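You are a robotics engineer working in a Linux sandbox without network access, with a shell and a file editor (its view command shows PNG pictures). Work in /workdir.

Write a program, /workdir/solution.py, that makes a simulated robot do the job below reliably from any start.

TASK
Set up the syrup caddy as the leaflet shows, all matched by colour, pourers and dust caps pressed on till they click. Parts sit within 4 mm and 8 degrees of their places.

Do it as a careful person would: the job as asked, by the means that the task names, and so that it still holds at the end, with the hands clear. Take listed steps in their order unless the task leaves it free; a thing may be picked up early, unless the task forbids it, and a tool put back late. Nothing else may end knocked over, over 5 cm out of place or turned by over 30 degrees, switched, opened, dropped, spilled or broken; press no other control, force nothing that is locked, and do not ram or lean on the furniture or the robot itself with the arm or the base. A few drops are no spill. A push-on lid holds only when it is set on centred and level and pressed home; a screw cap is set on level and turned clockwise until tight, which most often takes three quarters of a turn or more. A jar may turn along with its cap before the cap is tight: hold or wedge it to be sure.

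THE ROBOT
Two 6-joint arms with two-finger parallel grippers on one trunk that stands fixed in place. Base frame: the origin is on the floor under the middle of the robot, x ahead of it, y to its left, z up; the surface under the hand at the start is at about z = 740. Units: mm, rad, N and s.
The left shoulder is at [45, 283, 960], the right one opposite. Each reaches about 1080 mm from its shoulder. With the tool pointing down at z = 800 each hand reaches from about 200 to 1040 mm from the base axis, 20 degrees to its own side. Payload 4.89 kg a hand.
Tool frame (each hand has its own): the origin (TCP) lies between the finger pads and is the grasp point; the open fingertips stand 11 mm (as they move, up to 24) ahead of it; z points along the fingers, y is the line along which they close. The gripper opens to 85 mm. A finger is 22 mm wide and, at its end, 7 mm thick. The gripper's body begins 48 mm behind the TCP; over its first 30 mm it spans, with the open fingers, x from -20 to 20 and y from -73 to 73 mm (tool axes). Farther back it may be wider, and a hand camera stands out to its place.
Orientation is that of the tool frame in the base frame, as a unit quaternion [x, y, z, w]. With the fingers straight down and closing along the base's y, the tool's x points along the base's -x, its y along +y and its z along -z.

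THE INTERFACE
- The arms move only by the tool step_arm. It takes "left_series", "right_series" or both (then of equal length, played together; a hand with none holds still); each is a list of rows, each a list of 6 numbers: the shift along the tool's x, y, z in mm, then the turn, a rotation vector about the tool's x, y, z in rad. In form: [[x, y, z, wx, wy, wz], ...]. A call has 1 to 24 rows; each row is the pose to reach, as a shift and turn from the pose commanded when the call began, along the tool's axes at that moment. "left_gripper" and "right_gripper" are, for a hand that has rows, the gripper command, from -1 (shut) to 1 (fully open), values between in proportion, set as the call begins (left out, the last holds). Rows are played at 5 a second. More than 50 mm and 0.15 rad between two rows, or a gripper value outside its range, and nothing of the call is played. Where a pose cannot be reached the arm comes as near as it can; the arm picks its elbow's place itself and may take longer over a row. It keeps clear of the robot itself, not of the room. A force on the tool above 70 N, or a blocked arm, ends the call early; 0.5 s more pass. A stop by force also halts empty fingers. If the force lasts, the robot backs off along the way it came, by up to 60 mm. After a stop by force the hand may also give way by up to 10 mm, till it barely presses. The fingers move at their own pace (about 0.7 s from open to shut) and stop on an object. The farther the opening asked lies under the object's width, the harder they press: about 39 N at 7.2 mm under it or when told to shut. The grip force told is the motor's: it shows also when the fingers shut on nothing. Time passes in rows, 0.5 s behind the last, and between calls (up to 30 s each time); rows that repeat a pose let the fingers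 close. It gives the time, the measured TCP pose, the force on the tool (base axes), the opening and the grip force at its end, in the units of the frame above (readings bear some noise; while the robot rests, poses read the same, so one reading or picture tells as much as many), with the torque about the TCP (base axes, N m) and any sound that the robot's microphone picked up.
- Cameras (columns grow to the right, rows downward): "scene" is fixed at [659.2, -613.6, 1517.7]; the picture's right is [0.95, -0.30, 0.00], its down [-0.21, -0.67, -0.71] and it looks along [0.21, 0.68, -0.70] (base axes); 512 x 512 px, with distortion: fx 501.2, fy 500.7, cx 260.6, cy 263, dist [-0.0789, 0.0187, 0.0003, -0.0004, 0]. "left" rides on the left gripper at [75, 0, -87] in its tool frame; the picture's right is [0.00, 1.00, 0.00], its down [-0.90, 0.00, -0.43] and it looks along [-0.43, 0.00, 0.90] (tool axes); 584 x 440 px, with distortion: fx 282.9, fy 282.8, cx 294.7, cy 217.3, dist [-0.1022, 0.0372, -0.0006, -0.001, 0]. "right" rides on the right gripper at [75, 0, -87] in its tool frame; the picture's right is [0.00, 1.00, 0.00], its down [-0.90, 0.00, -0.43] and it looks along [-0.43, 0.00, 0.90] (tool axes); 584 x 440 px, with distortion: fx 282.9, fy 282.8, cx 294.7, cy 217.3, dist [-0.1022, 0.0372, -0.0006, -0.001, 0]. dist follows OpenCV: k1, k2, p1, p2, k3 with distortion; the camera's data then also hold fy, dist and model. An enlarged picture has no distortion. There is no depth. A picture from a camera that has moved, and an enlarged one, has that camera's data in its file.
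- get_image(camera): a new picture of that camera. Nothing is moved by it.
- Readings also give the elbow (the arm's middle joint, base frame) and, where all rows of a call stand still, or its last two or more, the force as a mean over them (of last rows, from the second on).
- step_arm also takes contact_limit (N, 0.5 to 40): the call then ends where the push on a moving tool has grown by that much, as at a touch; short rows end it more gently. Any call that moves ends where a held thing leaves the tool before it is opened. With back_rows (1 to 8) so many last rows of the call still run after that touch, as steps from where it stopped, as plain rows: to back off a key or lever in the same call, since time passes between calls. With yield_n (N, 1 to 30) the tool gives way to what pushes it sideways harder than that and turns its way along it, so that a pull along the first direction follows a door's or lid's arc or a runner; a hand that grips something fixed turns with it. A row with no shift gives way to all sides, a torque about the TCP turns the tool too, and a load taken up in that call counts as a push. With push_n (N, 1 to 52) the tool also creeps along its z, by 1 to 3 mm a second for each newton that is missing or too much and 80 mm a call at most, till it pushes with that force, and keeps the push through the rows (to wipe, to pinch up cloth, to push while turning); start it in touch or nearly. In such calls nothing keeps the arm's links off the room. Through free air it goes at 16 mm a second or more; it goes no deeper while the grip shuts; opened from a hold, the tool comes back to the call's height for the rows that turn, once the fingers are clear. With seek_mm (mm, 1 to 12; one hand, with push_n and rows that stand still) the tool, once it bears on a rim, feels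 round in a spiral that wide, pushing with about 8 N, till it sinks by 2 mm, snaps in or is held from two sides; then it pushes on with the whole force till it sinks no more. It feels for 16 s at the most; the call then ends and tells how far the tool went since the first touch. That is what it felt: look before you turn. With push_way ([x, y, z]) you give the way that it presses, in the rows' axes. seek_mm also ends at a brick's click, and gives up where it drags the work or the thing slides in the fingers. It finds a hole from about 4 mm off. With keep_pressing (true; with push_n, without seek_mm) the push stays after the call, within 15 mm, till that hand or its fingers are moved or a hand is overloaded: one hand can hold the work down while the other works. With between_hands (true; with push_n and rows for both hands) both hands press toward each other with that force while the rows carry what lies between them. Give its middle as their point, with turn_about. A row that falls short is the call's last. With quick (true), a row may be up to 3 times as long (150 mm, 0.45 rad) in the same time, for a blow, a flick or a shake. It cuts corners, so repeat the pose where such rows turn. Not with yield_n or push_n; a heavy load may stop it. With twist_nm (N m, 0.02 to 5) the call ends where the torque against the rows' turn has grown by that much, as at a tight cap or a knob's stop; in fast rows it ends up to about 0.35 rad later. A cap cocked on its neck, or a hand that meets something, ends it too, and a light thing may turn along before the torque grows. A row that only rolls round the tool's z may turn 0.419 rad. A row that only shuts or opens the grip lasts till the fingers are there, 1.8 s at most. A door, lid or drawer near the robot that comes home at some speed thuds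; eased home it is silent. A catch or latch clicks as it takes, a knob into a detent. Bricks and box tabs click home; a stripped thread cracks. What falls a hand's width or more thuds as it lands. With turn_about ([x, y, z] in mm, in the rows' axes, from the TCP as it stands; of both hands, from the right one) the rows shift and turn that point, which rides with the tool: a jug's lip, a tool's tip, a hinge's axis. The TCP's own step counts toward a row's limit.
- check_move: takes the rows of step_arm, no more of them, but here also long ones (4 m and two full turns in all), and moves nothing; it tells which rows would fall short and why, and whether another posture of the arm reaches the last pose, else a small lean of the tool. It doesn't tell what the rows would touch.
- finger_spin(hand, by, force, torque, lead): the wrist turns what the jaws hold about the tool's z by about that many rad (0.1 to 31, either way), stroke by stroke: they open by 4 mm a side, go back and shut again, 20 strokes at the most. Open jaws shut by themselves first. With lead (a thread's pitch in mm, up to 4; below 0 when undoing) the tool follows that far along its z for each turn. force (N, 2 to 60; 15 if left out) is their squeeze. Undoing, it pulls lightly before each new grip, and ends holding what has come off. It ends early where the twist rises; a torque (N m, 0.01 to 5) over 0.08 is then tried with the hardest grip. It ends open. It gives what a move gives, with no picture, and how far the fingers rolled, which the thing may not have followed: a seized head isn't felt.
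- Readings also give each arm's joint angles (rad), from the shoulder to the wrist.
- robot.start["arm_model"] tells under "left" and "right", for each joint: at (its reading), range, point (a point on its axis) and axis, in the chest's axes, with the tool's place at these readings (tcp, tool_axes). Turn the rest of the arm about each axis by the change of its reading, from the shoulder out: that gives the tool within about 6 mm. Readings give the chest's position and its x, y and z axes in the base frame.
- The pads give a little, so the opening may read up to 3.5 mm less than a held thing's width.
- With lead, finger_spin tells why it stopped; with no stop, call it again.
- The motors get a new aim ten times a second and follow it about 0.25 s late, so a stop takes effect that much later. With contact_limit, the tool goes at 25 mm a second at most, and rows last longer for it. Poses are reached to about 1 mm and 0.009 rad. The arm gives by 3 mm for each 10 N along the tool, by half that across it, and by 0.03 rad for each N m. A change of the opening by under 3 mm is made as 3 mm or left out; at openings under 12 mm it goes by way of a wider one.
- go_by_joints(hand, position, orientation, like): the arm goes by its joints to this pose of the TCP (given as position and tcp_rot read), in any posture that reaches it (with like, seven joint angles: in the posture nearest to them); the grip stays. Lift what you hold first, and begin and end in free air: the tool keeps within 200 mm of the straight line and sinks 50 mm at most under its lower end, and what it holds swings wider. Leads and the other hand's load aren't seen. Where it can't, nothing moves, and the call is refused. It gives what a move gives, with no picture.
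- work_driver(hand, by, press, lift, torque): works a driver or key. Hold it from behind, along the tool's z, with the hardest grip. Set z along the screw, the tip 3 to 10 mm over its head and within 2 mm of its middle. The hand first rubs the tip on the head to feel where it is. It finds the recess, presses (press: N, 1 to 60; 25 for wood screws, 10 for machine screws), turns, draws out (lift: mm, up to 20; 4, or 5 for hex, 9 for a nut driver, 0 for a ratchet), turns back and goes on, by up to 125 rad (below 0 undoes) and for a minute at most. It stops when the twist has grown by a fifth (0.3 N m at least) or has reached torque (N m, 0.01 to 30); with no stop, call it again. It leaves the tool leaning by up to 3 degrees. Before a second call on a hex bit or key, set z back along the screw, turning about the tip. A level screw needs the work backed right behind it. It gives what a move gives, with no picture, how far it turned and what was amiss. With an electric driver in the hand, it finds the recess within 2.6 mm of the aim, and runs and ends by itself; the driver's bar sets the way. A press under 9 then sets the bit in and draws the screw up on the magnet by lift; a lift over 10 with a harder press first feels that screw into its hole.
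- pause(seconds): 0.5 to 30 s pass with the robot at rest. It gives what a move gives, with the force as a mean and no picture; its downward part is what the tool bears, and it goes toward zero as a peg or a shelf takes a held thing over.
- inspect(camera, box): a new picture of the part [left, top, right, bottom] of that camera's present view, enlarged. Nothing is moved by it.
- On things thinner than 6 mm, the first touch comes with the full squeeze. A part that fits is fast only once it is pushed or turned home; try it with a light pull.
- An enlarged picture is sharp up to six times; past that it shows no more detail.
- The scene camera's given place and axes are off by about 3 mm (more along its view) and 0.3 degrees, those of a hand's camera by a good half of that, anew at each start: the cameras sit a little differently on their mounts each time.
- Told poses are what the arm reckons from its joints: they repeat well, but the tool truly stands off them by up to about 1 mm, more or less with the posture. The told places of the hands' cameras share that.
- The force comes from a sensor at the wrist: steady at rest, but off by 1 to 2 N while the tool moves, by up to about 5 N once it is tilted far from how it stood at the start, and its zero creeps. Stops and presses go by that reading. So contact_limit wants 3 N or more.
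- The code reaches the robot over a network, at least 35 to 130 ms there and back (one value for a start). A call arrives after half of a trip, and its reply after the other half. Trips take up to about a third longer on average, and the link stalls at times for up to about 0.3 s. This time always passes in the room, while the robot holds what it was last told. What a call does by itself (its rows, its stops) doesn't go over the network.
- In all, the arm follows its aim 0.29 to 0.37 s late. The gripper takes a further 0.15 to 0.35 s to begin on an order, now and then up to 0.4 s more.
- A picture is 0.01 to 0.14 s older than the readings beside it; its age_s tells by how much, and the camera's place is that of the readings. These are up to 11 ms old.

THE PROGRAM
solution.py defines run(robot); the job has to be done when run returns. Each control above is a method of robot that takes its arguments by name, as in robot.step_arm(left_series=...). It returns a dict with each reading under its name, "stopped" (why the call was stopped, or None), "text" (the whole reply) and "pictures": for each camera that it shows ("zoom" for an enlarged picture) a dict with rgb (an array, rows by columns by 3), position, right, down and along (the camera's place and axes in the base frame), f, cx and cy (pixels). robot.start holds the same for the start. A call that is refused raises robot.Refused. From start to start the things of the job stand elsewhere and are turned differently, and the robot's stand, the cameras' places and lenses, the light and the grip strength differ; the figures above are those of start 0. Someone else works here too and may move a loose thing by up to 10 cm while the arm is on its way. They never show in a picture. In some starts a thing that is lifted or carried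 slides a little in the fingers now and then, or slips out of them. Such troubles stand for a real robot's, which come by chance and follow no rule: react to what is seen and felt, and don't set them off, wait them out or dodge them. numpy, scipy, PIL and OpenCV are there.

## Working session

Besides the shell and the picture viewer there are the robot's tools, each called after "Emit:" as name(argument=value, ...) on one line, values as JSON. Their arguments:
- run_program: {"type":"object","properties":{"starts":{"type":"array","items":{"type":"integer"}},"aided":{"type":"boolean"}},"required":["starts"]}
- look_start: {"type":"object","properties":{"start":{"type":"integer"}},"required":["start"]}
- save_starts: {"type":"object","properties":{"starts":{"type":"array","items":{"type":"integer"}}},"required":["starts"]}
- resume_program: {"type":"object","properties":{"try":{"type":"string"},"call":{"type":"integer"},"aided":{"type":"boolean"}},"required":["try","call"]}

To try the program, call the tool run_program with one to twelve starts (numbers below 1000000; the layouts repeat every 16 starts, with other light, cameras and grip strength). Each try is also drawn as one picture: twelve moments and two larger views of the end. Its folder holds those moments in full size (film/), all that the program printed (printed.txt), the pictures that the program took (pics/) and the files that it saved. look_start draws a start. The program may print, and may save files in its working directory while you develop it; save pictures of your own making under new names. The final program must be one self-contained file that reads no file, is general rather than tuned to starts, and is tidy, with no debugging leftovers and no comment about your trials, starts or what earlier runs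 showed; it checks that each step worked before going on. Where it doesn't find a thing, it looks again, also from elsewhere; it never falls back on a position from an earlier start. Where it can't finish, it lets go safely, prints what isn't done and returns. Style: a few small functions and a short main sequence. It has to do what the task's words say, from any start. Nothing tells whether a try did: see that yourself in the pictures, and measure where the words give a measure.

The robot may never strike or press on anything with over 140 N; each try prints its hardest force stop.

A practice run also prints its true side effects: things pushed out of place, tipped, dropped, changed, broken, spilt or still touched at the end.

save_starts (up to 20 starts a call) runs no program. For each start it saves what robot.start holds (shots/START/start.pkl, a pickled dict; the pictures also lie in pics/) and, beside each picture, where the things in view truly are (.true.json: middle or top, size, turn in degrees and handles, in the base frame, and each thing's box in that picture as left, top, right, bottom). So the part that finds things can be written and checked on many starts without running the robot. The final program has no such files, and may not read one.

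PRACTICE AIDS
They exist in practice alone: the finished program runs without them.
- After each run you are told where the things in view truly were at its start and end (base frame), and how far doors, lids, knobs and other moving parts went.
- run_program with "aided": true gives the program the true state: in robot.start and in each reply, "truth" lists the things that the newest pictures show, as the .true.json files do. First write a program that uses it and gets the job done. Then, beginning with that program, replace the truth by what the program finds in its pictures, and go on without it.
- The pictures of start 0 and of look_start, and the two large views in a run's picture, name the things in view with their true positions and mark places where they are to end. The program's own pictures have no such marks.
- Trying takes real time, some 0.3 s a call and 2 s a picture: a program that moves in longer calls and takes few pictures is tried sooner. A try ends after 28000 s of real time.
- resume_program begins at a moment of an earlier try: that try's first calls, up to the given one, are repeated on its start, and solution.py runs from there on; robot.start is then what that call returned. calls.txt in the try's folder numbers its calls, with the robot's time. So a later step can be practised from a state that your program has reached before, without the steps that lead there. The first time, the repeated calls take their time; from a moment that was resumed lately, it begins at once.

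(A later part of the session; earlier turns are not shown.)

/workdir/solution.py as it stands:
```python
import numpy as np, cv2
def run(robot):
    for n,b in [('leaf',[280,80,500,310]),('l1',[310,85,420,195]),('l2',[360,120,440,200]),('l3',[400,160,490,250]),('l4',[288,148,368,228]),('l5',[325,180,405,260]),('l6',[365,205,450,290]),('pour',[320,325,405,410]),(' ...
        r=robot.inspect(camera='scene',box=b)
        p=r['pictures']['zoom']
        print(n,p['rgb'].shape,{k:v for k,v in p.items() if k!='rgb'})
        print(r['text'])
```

```bash
cd /workdir; ls -R runs/003_start0; cat runs/003_start0/calls.txt; python3 -c "
import cv2,numpy as np,glob
f=sorted(glob.glob('runs/003_start0/pics/*zoom*.png'))
ims=[cv2.resize(cv2.imread(x),(512,512)) for x in f]
cv2.imwrite('pics/a.png',np.vstack([np.hstack(ims[1:4]),np.hstack(ims[4:7])]))
cv2.imwrite('pics/b.png',np.vstack([np.hstack(ims[7:9]),np.hstack(ims[9:11])]))
"
```

```text
runs/003_start0:
calls.txt
film
film.png
pics
printed.txt
solution.py

runs/003_start0/film:
00_0s.png
01_0s.png
02_0s.png
03_0s.png
04_0s.png
05_0s.png
06_1s.png
07_1s.png
08_1s.png
09_1s.png
10_1s.png
11_1s.png

runs/003_start0/pics:
000_left.json
000_left.png
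000_right.json
000_right.png
000_scene.json
000_scene.png
001_zoom.json
001_zoom.png
002_zoom.json
002_zoom.png
003_zoom.json
003_zoom.png
004_zoom.json
004_zoom.png
005_zoom.json
005_zoom.png
006_zoom.json
006_zoom.png
007_zoom.json
007_zoom.png
008_zoom.json
008_zoom.png
009_zoom.json
009_zoom.png
010_zoom.json
010_zoom.png
011_zoom.json
011_zoom.png
1 0.0 s inspect
2 0.1 s inspect
3 0.1 s inspect
4 0.2 s inspect
5 0.2 s inspect
6 0.3 s inspect
7 0.3 s inspect
8 0.3 s inspect
9 0.4 s inspect
10 0.4 s inspect
11 0.5 s inspect
```

View /workdir/pics/a.png

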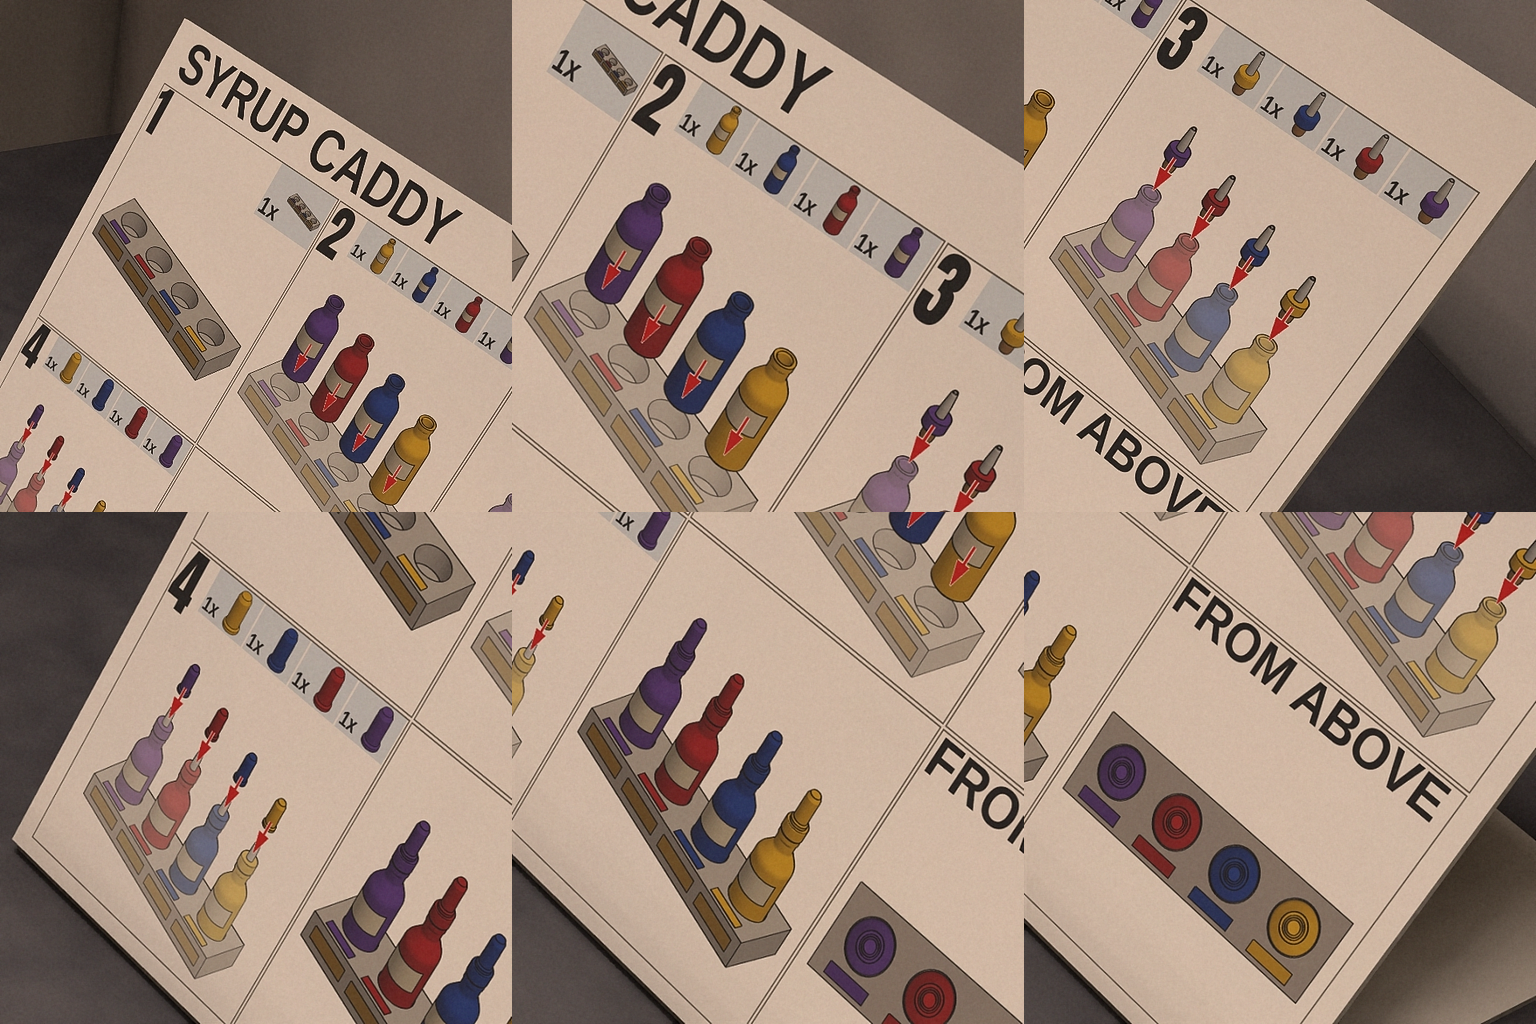

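View /workdir/pics/b.png

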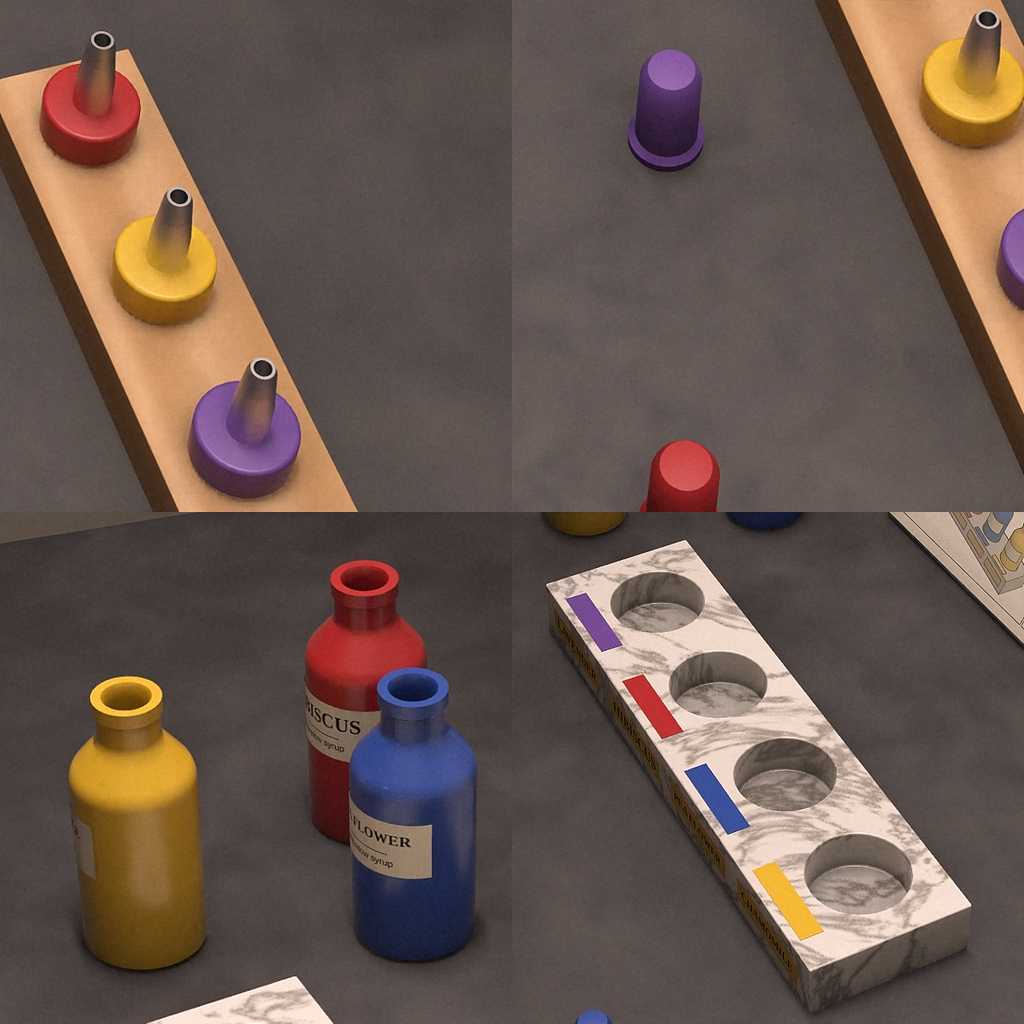

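View /workdir/runs/003_start0/film.png

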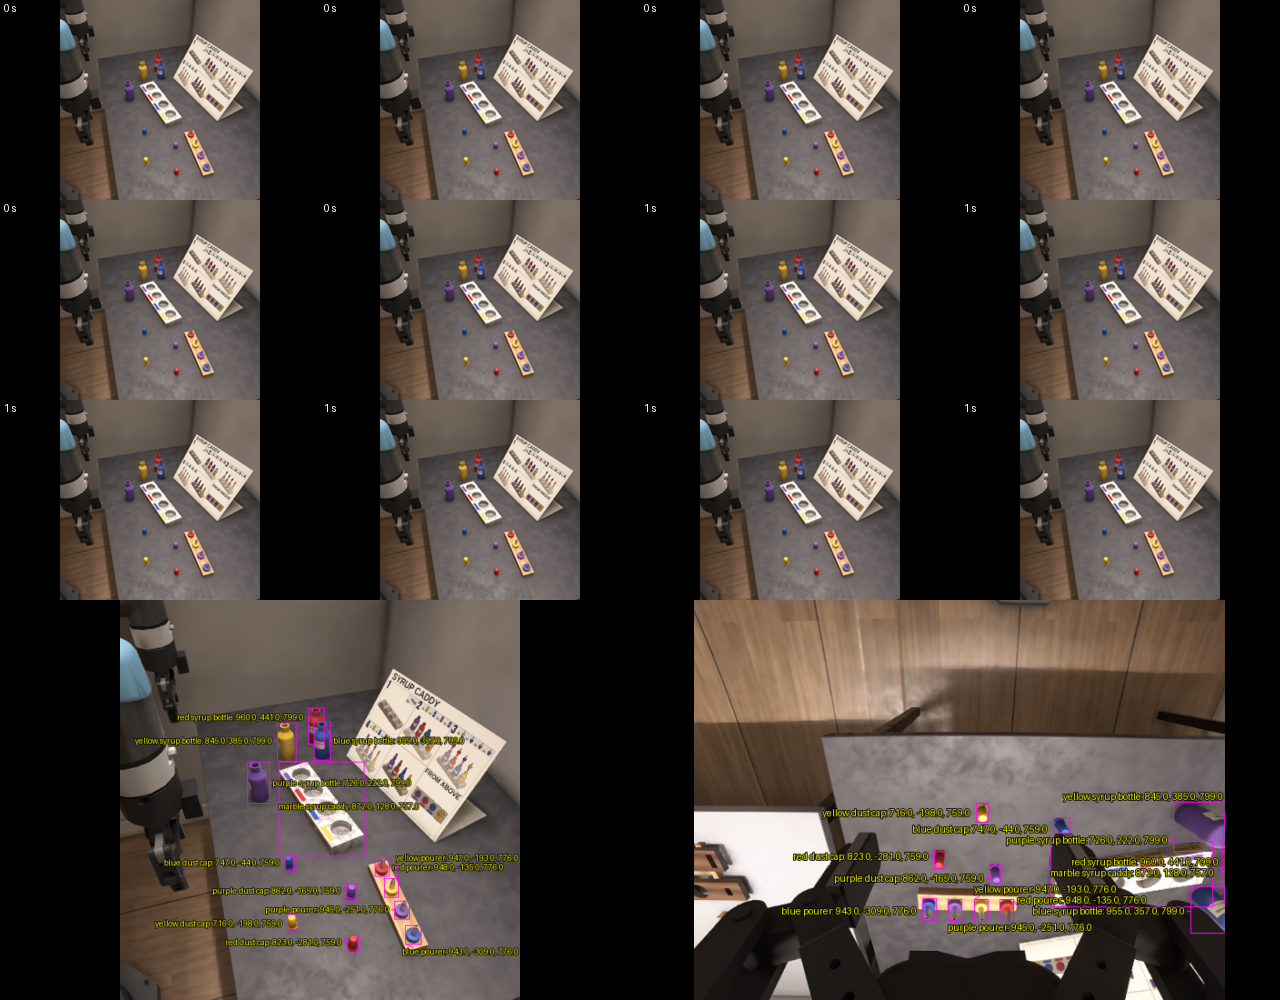

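```bash
cd /workdir; python3 -c "
import pickle,numpy as np
from scipy.spatial.transform import Rotation as Ro
np.set_printoptions(precision=3,suppress=True,linewidth=200)
for i in range(16):
    d=pickle.load(open(f'shots/{i}/start.pkl','rb'))
    s=''
    for h in ['left','right']:
        R=Ro.from_quat(d[h+'_tcp_rot']).as_matrix(); p=np.array(d[h+'_position']); c=d['pictures'][h]
        s+=f\"{h[0]} q={np.round(d[h+'_tcp_rot'],2)} cam={R.T@(c['position']-p)} al={R.T@c['along']} f={c['f']} {c['rgb'].shape[:2]} | \"
    print(i,s,d['chest position'],d['pictures']['scene']['f'])
d=pickle.load(open('shots/0/start.pkl','rb'))
m=d['arm_model']['left'];P=np.array(m['point']);A=np.array(m['axis'])
n=A[1]
for k in range(7): print(k,(P[k]-P[0])@n)
f=lambda v:np.linalg.norm(v-(v@n)*n)
print(f(P[3]-P[1]),f(P[4]-P[3]),(P[6]-P[5])@A[5],np.array(m['tcp'])-P[5])
print(pickle.load(open('shots/5/start.pkl','rb'))['text'])
"
```

```text
0 l q=[0. 1. 0. 0.] cam=[ 74.   -0.7 -87.6] al=[-0.43  -0.001  0.903] f=282.9 (440, 584) | r q=[0. 1. 0. 0.] cam=[ 74.698  -0.949 -85.4  ] al=[-0.43  -0.     0.903] f=282.9 (440, 584) |  [-0.1, 0.2, 960.0] 501.2
1 l q=[0. 1. 0. 0.] cam=[ 73.525  -0.7   -87.447] al=[-0.429  0.001  0.903] f=282.9 (440, 584) | r q=[0. 1. 0. 0.] cam=[ 74.9  -0.9 -85.2] al=[-0.431  0.001  0.902] f=282.9 (440, 584) |  [-0.0, 0.1, 960.0] 583.6
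2 l q=[ 0.  1. -0.  0.] cam=[ 73.9    -1.175 -87.398] al=[-0.432  0.002  0.902] f=282.9 (440, 584) | r q=[0. 1. 0. 0.] cam=[ 74.698  -1.049 -85.3  ] al=[-0.432  0.001  0.902] f=282.9 (440, 584) |  [0.0, -0.0, 959.9] 520.1
3 l q=[ 0.  1. -0.  0.] cam=[ 73.823  -1.223 -87.446] al=[-0.429  0.     0.904] f=282.9 (440, 584) | r q=[0. 1. 0. 0.] cam=[ 74.8  -0.6 -85.1] al=[-0.429 -0.001  0.903] f=282.9 (440, 584) |  [-0.1, 0.1, 960.0] 504.3
4 l q=[0. 1. 0. 0.] cam=[ 74.025  -0.9   -87.448] al=[-0.43   0.     0.903] f=282.9 (440, 584) | r q=[0. 1. 0. 0.] cam=[ 74.6  -0.9 -85.1] al=[-0.432  0.001  0.902] f=282.9 (440, 584) |  [0.1, -0.1, 959.9] 516.2
5 l q=[0. 1. 0. 0.] cam=[ 73.5  -1.  -87.5] al=[-0.429 -0.003  0.903] f=282.9 (440, 584) | r q=[0. 1. 0. 0.] cam=[ 74.798  -1.05  -85.1  ] al=[-0.43  -0.001  0.903] f=282.9 (440, 584) |  [-0.0, -0.0, 960.1] 491.0
6 l q=[0. 1. 0. 0.] cam=[ 74.   -0.8 -87.4] al=[-0.431 -0.001  0.902] f=282.9 (440, 584) | r q=[0. 1. 0. 0.] cam=[ 74.898  -1.15  -85.3  ] al=[-0.432  0.     0.902] f=282.9 (440, 584) |  [0.1, 0.2, 960.0] 453.9
7 l q=[0. 1. 0. 0.] cam=[ 73.7  -0.8 -87.4] al=[-0.431  0.001  0.902] f=282.9 (440, 584) | r q=[0. 1. 0. 0.] cam=[ 74.6  -1.  -85.2] al=[-0.43   0.001  0.903] f=282.9 (440, 584) |  [-0.0, -0.0, 959.9] 639.1
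8 l q=[0. 1. 0. 0.] cam=[ 73.498  -0.947 -87.6  ] al=[-0.43   0.001  0.903] f=282.9 (440, 584) | r q=[0. 1. 0. 0.] cam=[ 74.7  -1.1 -85.3] al=[-0.43  -0.     0.903] f=282.9 (440, 584) |  [-0.0, -0.1, 959.9] 448.8
9 l q=[0. 1. 0. 0.] cam=[ 73.898  -0.848 -87.4  ] al=[-0.431 -0.     0.902] f=282.9 (440, 584) | r q=[0. 1. 0. 0.] cam=[ 74.9  -0.9 -85.3] al=[-0.431 -0.     0.902] f=282.9 (440, 584) |  [-0.2, -0.1, 960.1] 450.5
10 l q=[ 0.  1.  0. -0.] cam=[ 73.673  -1.247 -87.353] al=[-0.431  0.001  0.903] f=282.9 (440, 584) | r q=[0. 1. 0. 0.] cam=[ 74.7  -1.  -85.3] al=[-0.43   0.001  0.903] f=282.9 (440, 584) |  [0.1, 0.1, 960.0] 460.6
11 l q=[0. 1. 0. 0.] cam=[ 73.7  -1.1 -87.3] al=[-0.431  0.     0.902] f=282.9 (440, 584) | r q=[ 0.  1. -0.  0.] cam=[ 74.929  -1.041 -85.347] al=[-0.43   0.001  0.903] f=282.9 (440, 584) |  [0.1, -0.1, 960.0] 473.0
12 l q=[0. 1. 0. 0.] cam=[ 73.7  -0.9 -87.7] al=[-0.43  -0.001  0.903] f=282.9 (440, 584) | r q=[0. 1. 0. 0.] cam=[ 74.628  -0.749 -85.349] al=[-0.429 -0.     0.903] f=282.9 (440, 584) |  [-0.1, -0.0, 960.0] 521.8
13 l q=[0. 1. 0. 0.] cam=[ 73.798  -0.948 -87.3  ] al=[-0.43   0.001  0.903] f=282.9 (440, 584) | r q=[0. 1. 0. 0.] cam=[ 74.698  -0.949 -85.4  ] al=[-0.429 -0.     0.903] f=282.9 (440, 584) |  [-0.1, -0.2, 960.0] 548.4
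14 l q=[0. 1. 0. 0.] cam=[ 73.623  -0.947 -87.547] al=[-0.43  -0.     0.903] f=282.9 (440, 584) | r q=[0. 1. 0. 0.] cam=[ 74.698  -0.849 -85.2  ] al=[-0.43  -0.001  0.903] f=282.9 (440, 584) |  [-0.1, -0.2, 960.0] 639.1
15 l q=[0. 1. 0. 0.] cam=[ 73.9  -0.6 -87.5] al=[-0.43  -0.     0.903] f=282.9 (440, 584) | r q=[0. 1. 0. 0.] cam=[ 74.7  -0.9 -85.5] al=[-0.43   0.     0.903] f=282.9 (440, 584) |  [0.1, 0.0, 960.0] 522.4
0 0.0
1 -137.97692000000004
2 -137.97692000000004
3 -6.982169999999977
4 -7.0355700000000025
5 -134.03517
6 -134.01322000000002
424.96233982565553 391.96129547263394 99.91217000000007 [  99.4  -11.3 -242. ]
time: 0.0
left_position: [313.7, 528.7, 966.6]
left_tcp_rot: [0.0, 1.0, 0.0, 0.0]
left_ft_force: [0.0, 0.0, 0.0]
left_ft_torque: [0.0, 0.0, 0.0]
left_grip_width: 85.2
left_finger_force: 0.2
left_joint angles: [-0.913, -0.59, 0.0, 2.431, 1.84, 1.571, -0.913]
left_elbow: [-78.9, 228.9, 1313.0]
right_position: [537.2, -160.1, 1074.5]
right_tcp_rot: [0.001, 1.0, 0.0, 0.0]
right_ft_force: [0.0, 0.0, 0.0]
right_ft_torque: [0.0, 0.0, 0.0]
right_grip_width: 85.2
right_finger_force: 0.1
right_joint angles: [0.25, 0.094, 0.0, 1.646, 1.742, 1.571, 0.251]
right_elbow: [97.0, -402.7, 1383.2]
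chest position: [-0.0, -0.0, 960.1]
chest axes: [[1.0, -0.0004, 0.0], [0.0004, 1.0, 0.0], [0.0, 0.0, 1.0]]
```

```bash
mkdir -p /workdir/dev; cd /workdir/dev; cat > base.py <<'EOF'
import numpy as np, cv2, pickle, time
from scipy.spatial.transform import Rotation as Rot
np.set_printoptions(precision=2,suppress=True,linewidth=200)
UP=np.array([0,0,1.])
def att(az,tilt):
    return Rot.from_euler('ZY',[az,-tilt],degrees=True).as_matrix()@np.diag([1.,-1,-1])
def joints(side,p,R):
    s=1 if side=='left' else -1
    w=p-242*R[:,2]-np.array([60,420*s,960])
    b=np.arctan2(w[1],w[0])+s*np.arcsin(134/np.hypot(w[0],w[1]))
    n=np.array([-np.sin(b),np.cos(b),0])
    a=np.cross(R[:,2],n); a/=np.linalg.norm(a)
    D=np.linalg.norm(w-100*a+s*134*n)
    roll=np.degrees(np.arctan2(-a@R[:,1]*-s*-1,a@R[:,0]))
    return np.degrees(b),D,roll
class Arm:
    def __init__(s,robot,side,r): s.robot=robot;s.side=side;s.note(r)
    def note(s,r):
        s.r=r
        s.p=np.array(r[s.side+'_position']);s.R=Rot.from_quat(r[s.side+'_tcp_rot']).as_matrix()
        s.f=np.array(r[s.side+'_ft_force']);s.w=r[s.side+'_grip_width']
        return r
    def play(s,poses,width=None,**kw):
        rows=[[float(v) for v in np.r_[s.R.T@(p-s.p),Rot.from_matrix(s.R.T@R).as_rotvec()]] for p,R in poses]
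        kw[s.side+'_series']=rows
        if width is not None: kw[s.side+'_gripper']=float(width/42.5-1)
        return s.note(s.robot.step_arm(**kw))
    def go(s,p,R=None,step=40,width=None,**kw):
        p=np.array(p,float); R=s.R if R is None else R
        while True:
            rv=Rot.from_matrix(s.R.T@R).as_rotvec()
            n=int(max(np.linalg.norm(p-s.p)/step,np.linalg.norm(rv)/0.13))+1
            poses=[(s.p+(p-s.p)*k/n,s.R@Rot.from_rotvec(rv*k/n).as_matrix()) for k in range(1,n+1)]
            r=s.play((poses+poses[-1:])[:24],width,**kw)
            if n<=24 or r['stopped']: return r
    def grip(s,w): return s.play([(s.p,s.R)]*2,w)
    def show(s,t=''):
        r=s.r
        print(t,s.side,'p',s.p,'f',s.f,'tq',r[s.side+'_ft_torque'],'w',s.w,r[s.side+'_finger_force'],'q',r[s.side+'_joint angles'],'stop',r['stopped'],{k:v for k,v in r.items() if not k.startswith(('left_','right_','chest','pictures','text','truth','stopped','arm_model'))})
def truth(r,T):
    for t in r.get('truth',{}).get('things',[]) if isinstance(r.get('truth'),dict) else r.get('truth',[]): T[t['name']]=t
    return T
EOF
cat > e1.py <<'EOF'
def run(robot):
    T=truth(robot.start,{})
    L=Arm(robot,'left',robot.start);Rr=Arm(robot,'right',robot.start)
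    t=time.time()
    r=L.go([700,350,1050],att(-25,42));L.show();print(joints('left',L.p,L.R),time.time()-t,list(r['pictures']))
    print(r['text'])
    r=Rr.go([700,-300,1050],att(25,42));Rr.show();print(joints('right',Rr.p,Rr.R))
    c=np.array(T['red pourer']['centre']); R=att(30,42)
    Rr.go(c*[1,1,0]+[0,0,850],R,width=44);Rr.show()
    robot.get_image(camera='right')
    Rr.go(c*[1,1,0]+[0,0,790],R);Rr.show()
    Rr.grip(30);Rr.grip(44)
    Rr.go(c*[1,1,0]+[-4,-2,787],R,contact_limit=5);Rr.show()
    robot.get_image(camera='right')
    Rr.grip(0);Rr.show()
    robot.get_image(camera='right')
    Rr.go(Rr.p+[0,0,40],R,step=5);Rr.show()
    Rr.go([850,-40,900],R);Rr.show()
    r=robot.get_image(camera='right')
    r=robot.get_image(camera='scene');print(r['truth'])
    L.go([850,200,900],att(-90,70));L.show()
    robot.get_image(camera='left')
EOF
cat base.py e1.py > ../solution.py
```

```text
(no output)
```

Emit:
run_program(starts=[0], aided=true)

```text
start 0: the program ran to its end; ended at 30 s after 17 calls; force stops 0; side effects: sc pourer1 is still touched; picture: runs/004_start0/film.png
truly, at the start (base frame, mm): marble syrup caddy middle [872.0, 128.0, 757.0], turned -80.0 degrees; purple syrup bottle middle [726.0, 222.0, 799.0], turned -126.0 degrees; red syrup bottle middle [960.0, 441.0, 799.0], turned -71.0 degrees; blue syrup bottle middle [955.0, 357.0, 799.0], turned -69.0 degrees; yellow syrup bottle middle [845.0, 385.0, 799.0], turned -123.0 degrees; purple pourer middle [945.0, -251.0, 776.0], turned -92.0 degrees; purple dust cap middle [862.0, -165.0, 759.0], turned -123.0 degrees; red pourer middle [948.0, -135.0, 776.0], turned -92.0 degrees; red dust cap middle [823.0, -281.0, 759.0], turned -59.0 degrees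; blue pourer middle [943.0, -309.0, 776.0], turned -92.0 degrees; blue dust cap middle [747.0, -44.0, 759.0], turned -71.0 degrees; yellow pourer middle [947.0, -193.0, 776.0], turned -92.0 degrees; yellow dust cap middle [716.0, -198.0, 759.0], turned -105.0 degrees
truly, at the end (base frame, mm): marble syrup caddy middle [872.0, 128.0, 757.0], turned -80.0 degrees; purple syrup bottle middle [726.0, 222.0, 799.0], turned -126.0 degrees; red syrup bottle middle [960.0, 441.0, 799.0], turned -71.0 degrees; blue syrup bottle middle [955.0, 357.0, 799.0], turned -69.0 degrees; yellow syrup bottle middle [845.0, 385.0, 799.0], turned -123.0 degrees; purple pourer middle [945.0, -251.0, 776.0], turned -92.0 degrees; purple dust cap middle [862.0, -165.0, 759.0], turned -123.0 degrees; red pourer middle [850.0, -40.0, 883.0], turned -91.0 degrees; red dust cap middle [823.0, -281.0, 759.0], turned -59.0 degrees; blue pourer middle [943.0, -309.0, 776.0], turned -92.0 degrees; blue dust cap middle [747.0, -44.0, 759.0], turned -71.0 degrees; yellow pourer middle [946.0, -194.0, 776.0], turned -87.0 degrees; yellow dust cap middle [716.0, -198.0, 759.0], turned -105.0 degrees; beech pourer rest middle [946.0, -222.0, 751.0], turned -92.0 degrees; leaflet middle [1168.0, 143.0, 873.0], turned -77.0 degrees
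stop None {'time': 27.2, "right joints allow a turn about the tool's z of": [0.0, -5.934]}
[{'name': 'marble syrup caddy', 'centre': [872.0, 128.0, 757.0], 'size': [330.0, 92.0, 34.0], 'yaw': -80.0, 'tilt': 0, 'foot_top_z': [740.0, 774.0]}, {'name': 'purple syrup bottle', 'centre': [726.0, 222.0, 799.0], 'size': [52.0, 52.0, 118.0], 'yaw': -126.0, 'tilt': 0, 'foot_top_z': [740.0, 858.0]}, {'name': 'red syrup bottle', 'centre': [960.0, 441.0, 799.0], 'size': [52.0, 52.0, 118.0], 'yaw': -71.0, 'tilt': 0, 'foot_top_z': [740.0, 858.0]}, {'name': 'blue syrup bottle', 'centre': [955.0, 357.0, 799.0], 'size': [52.0, 52.0, 118.0], 'yaw': -69.0, 'tilt': 0, 'foot_top_z': [740.0, 858.0]}, {'name': 'yellow syrup bottle', 'centre': [845.0, 385.0, 799.0], 'size': [52.0, 52.0, 118.0], 'yaw': -123.0, 'tilt': 0, 'foot_top_z': [740.0, 858.0]}, {'name': 'purple pourer', 'centre': [945.0, -251.0, 776.0], 'size': [30.0, 30.0, 60.0], 'yaw': -92.0, 'tilt': 0, 'foot_top_z': [746.0, 806.0]}, {'name': 'purple dust cap', 'centre': [862.0, -165.0, 759.0], 'size': [23.0, 23.0, 38.0], 'yaw': -123.0, 'tilt': 0, 'foot_top_z': [740.0, 778.0]}, {'name': 'red pourer', 'centre': [850.0, -40.0, 883.0], 'size': [30.0, 30.0, 60.0], 'yaw': -91.0, 'tilt': 1, 'foot_top_z': [853.0, 914.0]}, {'name': 'red dust cap', 'centre': [823.0, -281.0, 759.0], 'size': [23.0, 23.0, 38.0], 'yaw': -59.0, 'tilt': 0, 'foot_top_z': [740.0, 778.0]}, {'name': 'blue pourer', 'centre': [943.0, -309.0, 776.0], 'size': [30.0, 30.0, 60.0], 'yaw': -92.0, 'tilt': 0, 'foot_top_z': [746.0, 806.0]}, {'name': 'blue dust cap', 'centre': [747.0, -44.0, 759.0], 'size': [23.0, 23.0, 38.0], 'yaw': -71.0, 'tilt': 0, 'foot_top_z': [740.0, 778.0]}, {'name': 'yellow pourer', 'centre': [946.0, -194.0, 776.0], 'size': [30.0, 30.0, 60.0], 'yaw': -87.0, 'tilt':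 0, 'foot_top_z': [746.0, 806.0]}, {'name': 'yellow dust cap', 'centre': [716.0, -198.0, 759.0], 'size': [23.0, 23.0, 38.0], 'yaw': -105.0, 'tilt': 0, 'foot_top_z': [740.0, 778.0]}, {'name': 'beech pourer rest', 'centre': [946.0, -222.0, 751.0], 'size': [224.0, 48.0, 22.0], 'yaw': -92.0, 'tilt': 0, 'foot_top_z': [740.0, 762.0]}, {'name': 'leaflet', 'centre': [1168.0, 143.0, 873.0], 'size': [420.0, 193.0, 265.0], 'yaw': -77.0, 'tilt': 0, 'foot_top_z': [740.0, 1005.0]}]
 left p [849.6 199.6 899.7] f [-3.3  0.1 -2.7] tq [-0.4, -0.19, 0.5] w 85.1 0.1 q [-0.18, 0.935, 0.0, 1.129, 1.623, 0.393, 1.091] stop None {'time': 30.1, "left joints allow a turn about the tool's z of": [4.014, -1.92]}
```

```bash
cd /workdir; cut -c1-330 runs/004_start0/printed.txt | head -40; ls runs/004_start0/pics | grep png | tr '\n' ' '; cat runs/004_start0/calls.txt | tr '\n' ';'
```

```text
 left p [ 700.   350.2 1050.1] f [-0.6 -1.4 -1.3] tq [0.09, -0.13, 0.21] w 85.1 0.1 q [-0.272, 0.141, 0.0, 1.991, 2.735, 1.119, 2.578] stop None {'time': 5.3, "left joints allow a turn about the tool's z of": [5.585, -0.349]}
(np.float64(15.635838348901608), np.float64(445.876447104311), np.float64(32.35136178898184)) 2.021296501159668 []
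time: 5.3
left_position: [700.0, 350.2, 1050.1]
left_tcp_rot: [0.911, -0.201, 0.351, 0.078]
left_ft_force: [-0.6, -1.4, -1.3]
left_ft_torque: [0.09, -0.13, 0.21]
left_grip_width: 85.1
left_finger_force: 0.1
left_joint angles: [-0.272, 0.141, 0.0, 1.991, 2.735, 1.119, 2.578]
left_elbow: [119.0, 429.0, 1381.0]
right_position: [561.4, -233.2, 1081.3]
right_tcp_rot: [0.001, 1.0, 0.0, 0.0]
right_ft_force: [0.1, 0.3, 0.4]
right_ft_torque: [-0.03, 0.02, 0.01]
right_grip_width: 85.1
right_finger_force: 0.0
right_joint angles: [0.103, 0.073, 0.0, 1.653, 1.726, 1.571, 0.105]
right_elbow: [89.9, -410.1, 1384.1]
left joints allow a turn about the tool's z of: [5.585, -0.349]
chest position: [-0.1, 0.2, 960.0]
chest axes: [[1.0, 0.0, 0.0], [0.0, 1.0, 0.0], [0.0, 0.0, 1.0]]
 right p [ 700.3 -299.5 1050.1] f [0.  0.2 0.2] tq [-0.07, 0.01, 0.05] w 85.1 0.1 q [-0.168, 0.155, 0.0, 1.977, 2.772, 1.183, 2.667] stop None {'time': 10.6, "right joints allow a turn about the tool's z of": [0.349, -5.585]}
(np.float64(-9.609238226991696), np.float64(449.75640181955384), np.float64(27.149667115072933))
 right p [ 947.2 -134.1  850.3] f [-0.1  0.9  0.2] tq [-0.13, 0.01, -0.01] w 44.4 0.1 q [0.093, 1.012, 0.0, 1.15, 2.85, 1.283, 2.81] stop None {'time': 14.2, "right joints allow a turn about the tool's z of": [0.175, -5.76]}
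 right p [ 949.3 -134.6  794.5] f [-0.7  2.3  7.5] tq [-0.55, 0.02, -0.07] w 44.4 0.1 q [0.096, 1.101, 0.0, 1.136, 2.93, 1.299, 2.812] stop None {'time': 15.5, "right joints allow a turn about the tool's z of": [0.175, -5.76]}
 right p [ 947.4 -135.3  792.4] f [0.  1.1 1.5] tq [-0.18, 0.03, -0.01] w 44.4 0.1 q [0.096, 1.1, 0.0, 1.143, 2.929, 1.302, 2.806] stop stopped in row 2 (right hand): the force on the tool changed by as much as was asked; the commanded pose now lies on the row's line, as far along as the tool got {'time': 20.9, "right joints all
 right p [ 947.7 -135.1  792.8] f [0.  0.4 0.6] tq [-0.09, 0.07, 0.02] w 28.4 38.9 q [0.094, 1.1, 0.0, 1.145, 2.937, 1.295, 2.81] stop None {'time': 22.6, "right joints allow a turn about the tool's z of": [0.175, -5.76]}
 right p [ 947.6 -135.2  832.7] f [-0.1  0.7 -0.1] tq [-0.1, -0.01, 0.0] w 28.4 39.1 q [0.093, 1.037, 0.0, 1.147, 2.861, 1.288, 2.813] stop None {'time': 25.3, "right joints allow a turn about the tool's z of": [0.175, -5.76]}
 right p [850.3 -40.2 900.2] f [0.  0.5 0. ] tq [-0.07, 0.03, 0.01] w 28.4 38.8 q [0.243, 0.826, 0.0, 1.382, 2.922, 1.388, 2.93] stop None {'time': 27.2, "right joints allow a turn about the tool's z of": [0.0, -5.934]}
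[{'name': 'marble syrup caddy', 'centre': [872.0, 128.0, 757.0], 'size': [330.0, 92.0, 34.0], 'yaw': -80.0, 'tilt': 0, 'foot_top_z': [740.0, 774.0]}, {'name': 'purple syrup bottle', 'centre': [726.0, 222.0, 799.0], 'size': [52.0, 52.0, 118.0], 'yaw': -126.0, 'tilt': 0, 'foot_top_z': [740.0, 858.0]}, {'name': 'red syrup bottle', 
 left p [849.6 199.6 899.7] f [-3.3  0.1 -2.7] tq [-0.4, -0.19, 0.5] w 85.1 0.1 q [-0.18, 0.935, 0.0, 1.129, 1.623, 0.393, 1.091] stop None {'time': 30.1, "left joints allow a turn about the tool's z of": [4.014, -1.92]}
000_left.png 000_right.png 000_scene.png 006_right.png 012_right.png 015_right.png 018_right.png 019_scene.png 021_left.png 1 5.3 s step_arm;2 10.6 s step_arm;3 14.2 s step_arm;4 14.2 s get_image;5 15.5 s step_arm;6 17.0 s step_arm;7 19.8 s step_arm;8 20.9 s step_arm;9 20.9 s get_image;10 22.6 s step_arm;11 22.6 s get_image;12 25.3 s step_arm;13 27.2 s step_arm;14 27.2 s get_image;15 27.2 s get_image;16 30.1 s step_arm;17 30.2 s get_image;
```

```bash
cd /workdir; cat > dev/mont.py <<'EOF'
import sys,cv2,numpy as np
out,cols,scale=sys.argv[1],int(sys.argv[2]),float(sys.argv[3])
ims=[cv2.imread(f) for f in sys.argv[4:]]
ims=[cv2.resize(i,None,fx=scale,fy=scale,interpolation=cv2.INTER_AREA if scale<1 else cv2.INTER_CUBIC) for i in ims]
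h=max(i.shape[0] for i in ims);w=max(i.shape[1] for i in ims)
rows=(len(ims)+cols-1)//cols
M=np.zeros((rows*h,cols*w,3),np.uint8)
for k,i in enumerate(ims):
    cv2.putText(i,sys.argv[4+k].split('/')[-1][:-4],(3,14),0,.5,(0,255,0),1)
    M[k//cols*h:k//cols*h+i.shape[0],k%cols*w:k%cols*w+i.shape[1]]=i
cv2.imwrite(out,M)
EOF
P=runs/004_start0/pics; python3 dev/mont.py pics/a.png 3 1 $P/006_right.png $P/012_right.png $P/015_right.png $P/018_right.png $P/019_scene.png $P/021_left.png
```

```text
(no output)
```

View /workdir/pics/a.png

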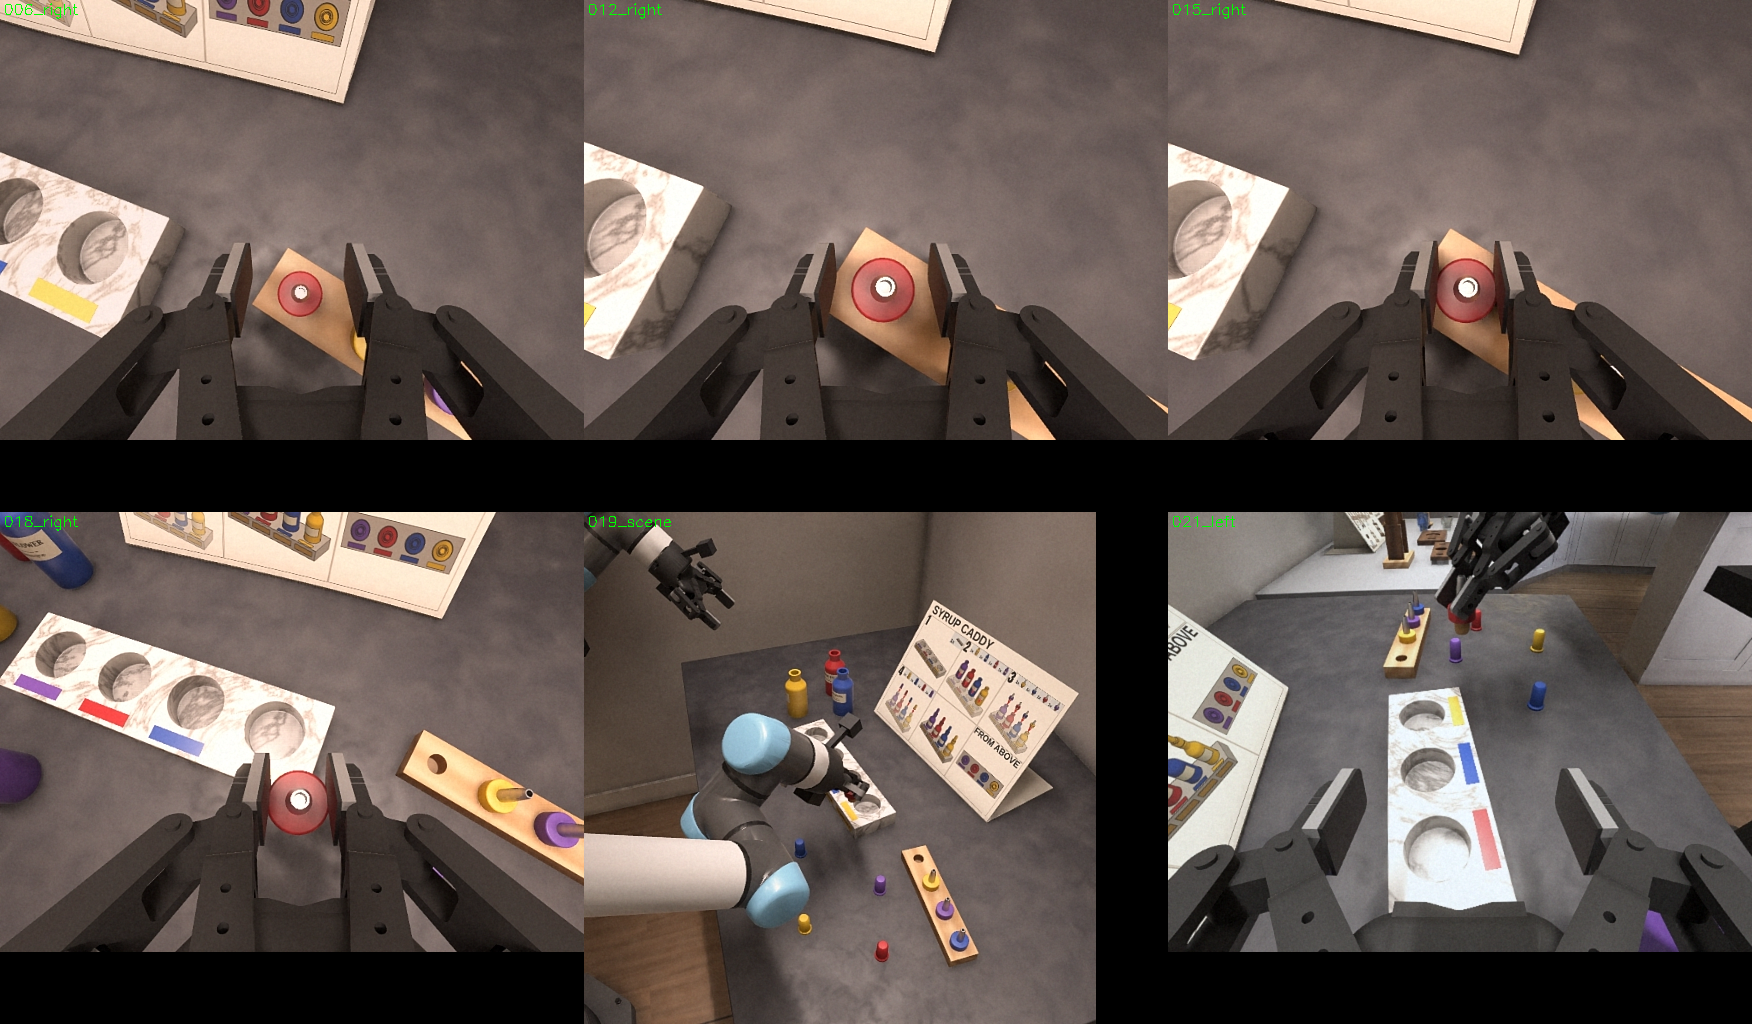

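```bash
cd /workdir; cat > dev/vis.py <<'EOF'
import numpy as np, cv2, json
def load(path):
    c=json.load(open(path+'.json')); c={k:(np.array(v) if isinstance(v,list) else v) for k,v in c.items()}
    c['rgb']=cv2.imread(path+'.png')[:,:,::-1].copy(); return c
def proj(c,P):
    Q=(np.asarray(P,float)-c['position'])@np.array([c['right'],c['down'],c['along']]).T
    x,y=Q[...,0]/Q[...,2],Q[...,1]/Q[...,2]
    k1,k2,p1,p2,k3=c.get('dist',np.zeros(5)); r2=x*x+y*y; g=1+r2*(k1+r2*(k2+r2*k3))
    return np.stack([c['f']*(x*g+2*p1*x*y+p2*(r2+2*x*x))+c['cx'],c.get('fy',c['f'])*(y*g+p1*(r2+2*y*y)+2*p2*x*y)+c['cy']],-1)
def rect(c,o,ex,ey,nx,ny,s):
    u,v=np.meshgrid((np.arange(nx)-nx/2)/s,(np.arange(ny)-ny/2)/s)
    uv=proj(c,np.array(o)+u[...,None]*ex+v[...,None]*ey).astype(np.float32)
    im=cv2.remap(c['rgb'][:,:,::-1].copy(),uv[...,0],uv[...,1],cv2.INTER_CUBIC)
    for k in range(-40,41):
        x=int(nx/2+k*10*s);y=int(ny/2+k*10*s);col=(0,255,0) if k else (0,0,255)
        im[::4,x:x+1][:]=col if 0<=x<nx else im[::4,x:x+1]
        im[y:y+1,::4][:]=col if 0<=y<ny else im[y:y+1,::4]
    return im
def side(c,o,nx,ny,s):
    d=np.array(o)-c['position']; ex=np.cross(d,[0,0,1]); ex/=np.linalg.norm(ex)
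    return rect(c,o,ex,np.array([0,0,-1.]),nx,ny,s)
EOF
cd dev; python3 -c "
from vis import *
a=np.radians(-80);ex=np.array([np.cos(a),np.sin(a),0]);ey=np.array([np.sin(a),-np.cos(a),0])
c=load('../runs/003_start0/pics/011_zoom')
c2=load('../runs/004_start0/pics/018_right')
cv2.imwrite('../pics/a.png',np.vstack([rect(x,[872,128,774],ex,ey,1440,480,4) for x in (c,c2)]))
"
```

```text
(no output)
```

View /workdir/pics/a.png

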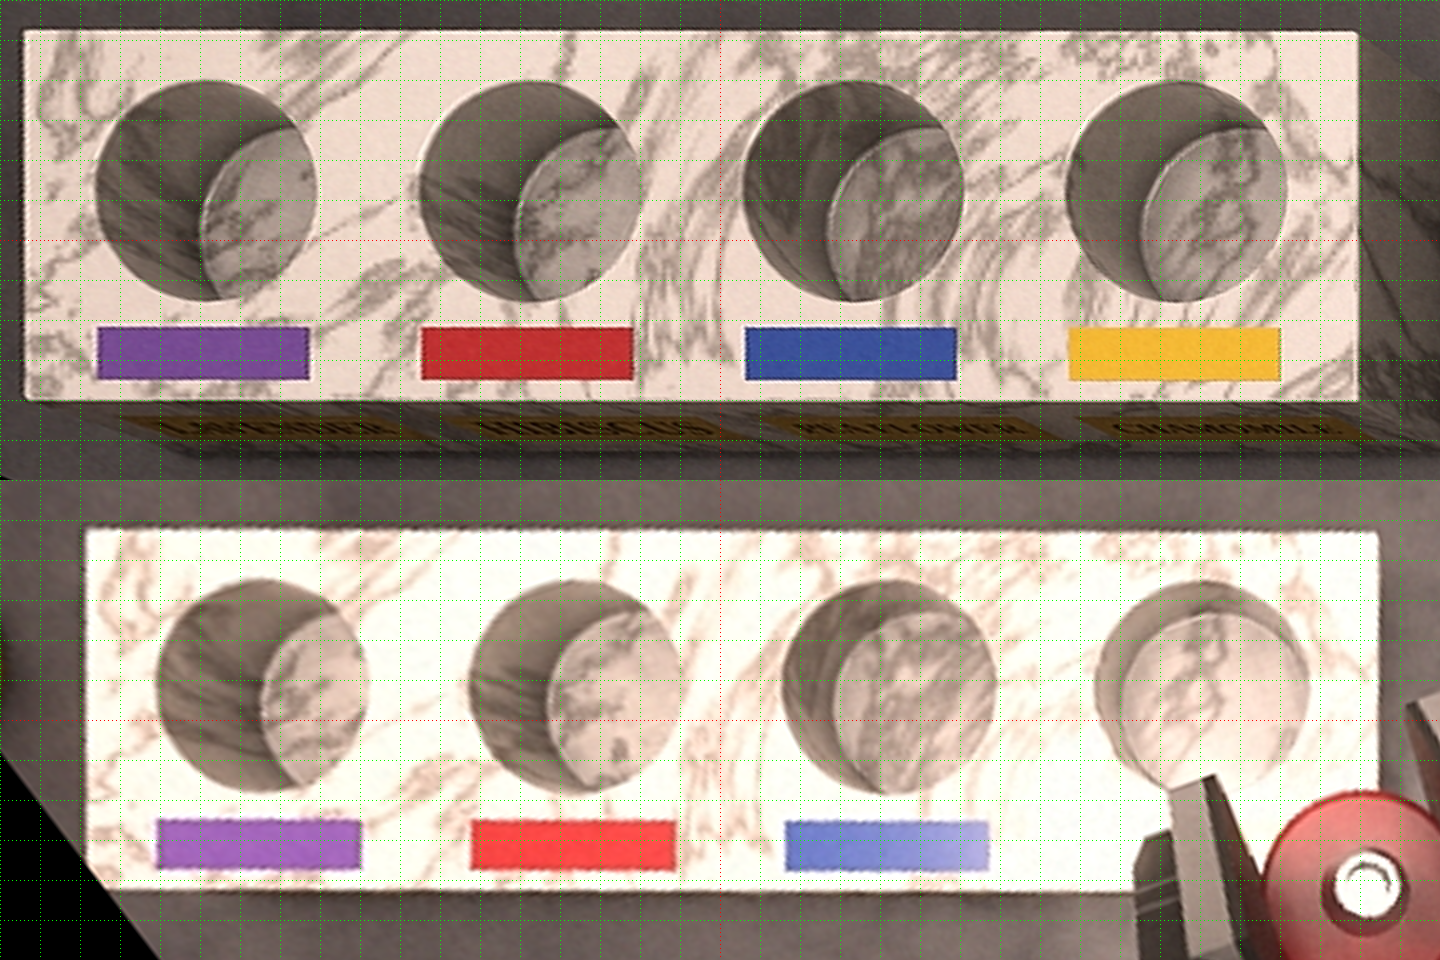

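```bash
cd /workdir/dev; cat > e2.py <<'EOF'
from vis_inline import *
EOF
python3 - <<'EOF'
v=open('vis.py').read()
proj=v[v.index('def proj'):v.index('def rect')]
open('e2.py','w').write(proj+'''
def zoom(robot,cam,P,half):
    c=robot.get_image(camera=cam)['pictures'][cam]
    u,v=proj(c,P); print(cam,u,v)
    r=robot.inspect(camera=cam,box=[int(u-half),int(v-half),int(u+half),int(v+half)])
    p=r['pictures']['zoom'];print(r['text'],p['rgb'].shape,p['f'],p['cx'],p['cy'])
    return r
def run(robot):
    T=truth(robot.start,{})
    L=Arm(robot,'left',robot.start);Rr=Arm(robot,'right',robot.start)
    # camera under the hand: near level view
    R=att(180,-64)
    L.go([600,330,1000],R);L.go([600,330,880],R);L.show()
    zoom(robot,'left',T['purple syrup bottle']['centre'],90)
    Rr.go([600,-230,1000],R);Rr.go([640,-270,830],R);Rr.show()
    zoom(robot,'right',T['yellow dust cap']['centre'],50)
    Rr.go([600,-230,1050]);Rr.go([560,-230,1080],att(180,0))
    Rr.go([700,-300,1050],att(25,42))
    c=np.array(T['blue pourer']['centre']); R=att(30,42)
    Rr.go(c*[1,1,0]+[0,0,850],R,width=44)
    Rr.go(c*[1,1,0]+[-5,-3,789],R,contact_limit=5);Rr.show()
    Rr.grip(0);Rr.show()
    Rr.go(Rr.p+[0,0,40],R,step=5);Rr.show()
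    Rr.go([750,-100,960],att(25,42));Rr.show()
    L.go([600,330,1000]);L.go([650,100,1000]);L.go([640,-10,1000]);L.show()
    T=truth(robot.get_image(camera='left'),T)
    print(T['blue pourer'])
    zoom(robot,'left',T['blue pourer']['centre'],50)
''')
EOF
cat base.py e2.py > ../solution.py
```

```text
(no output)
```

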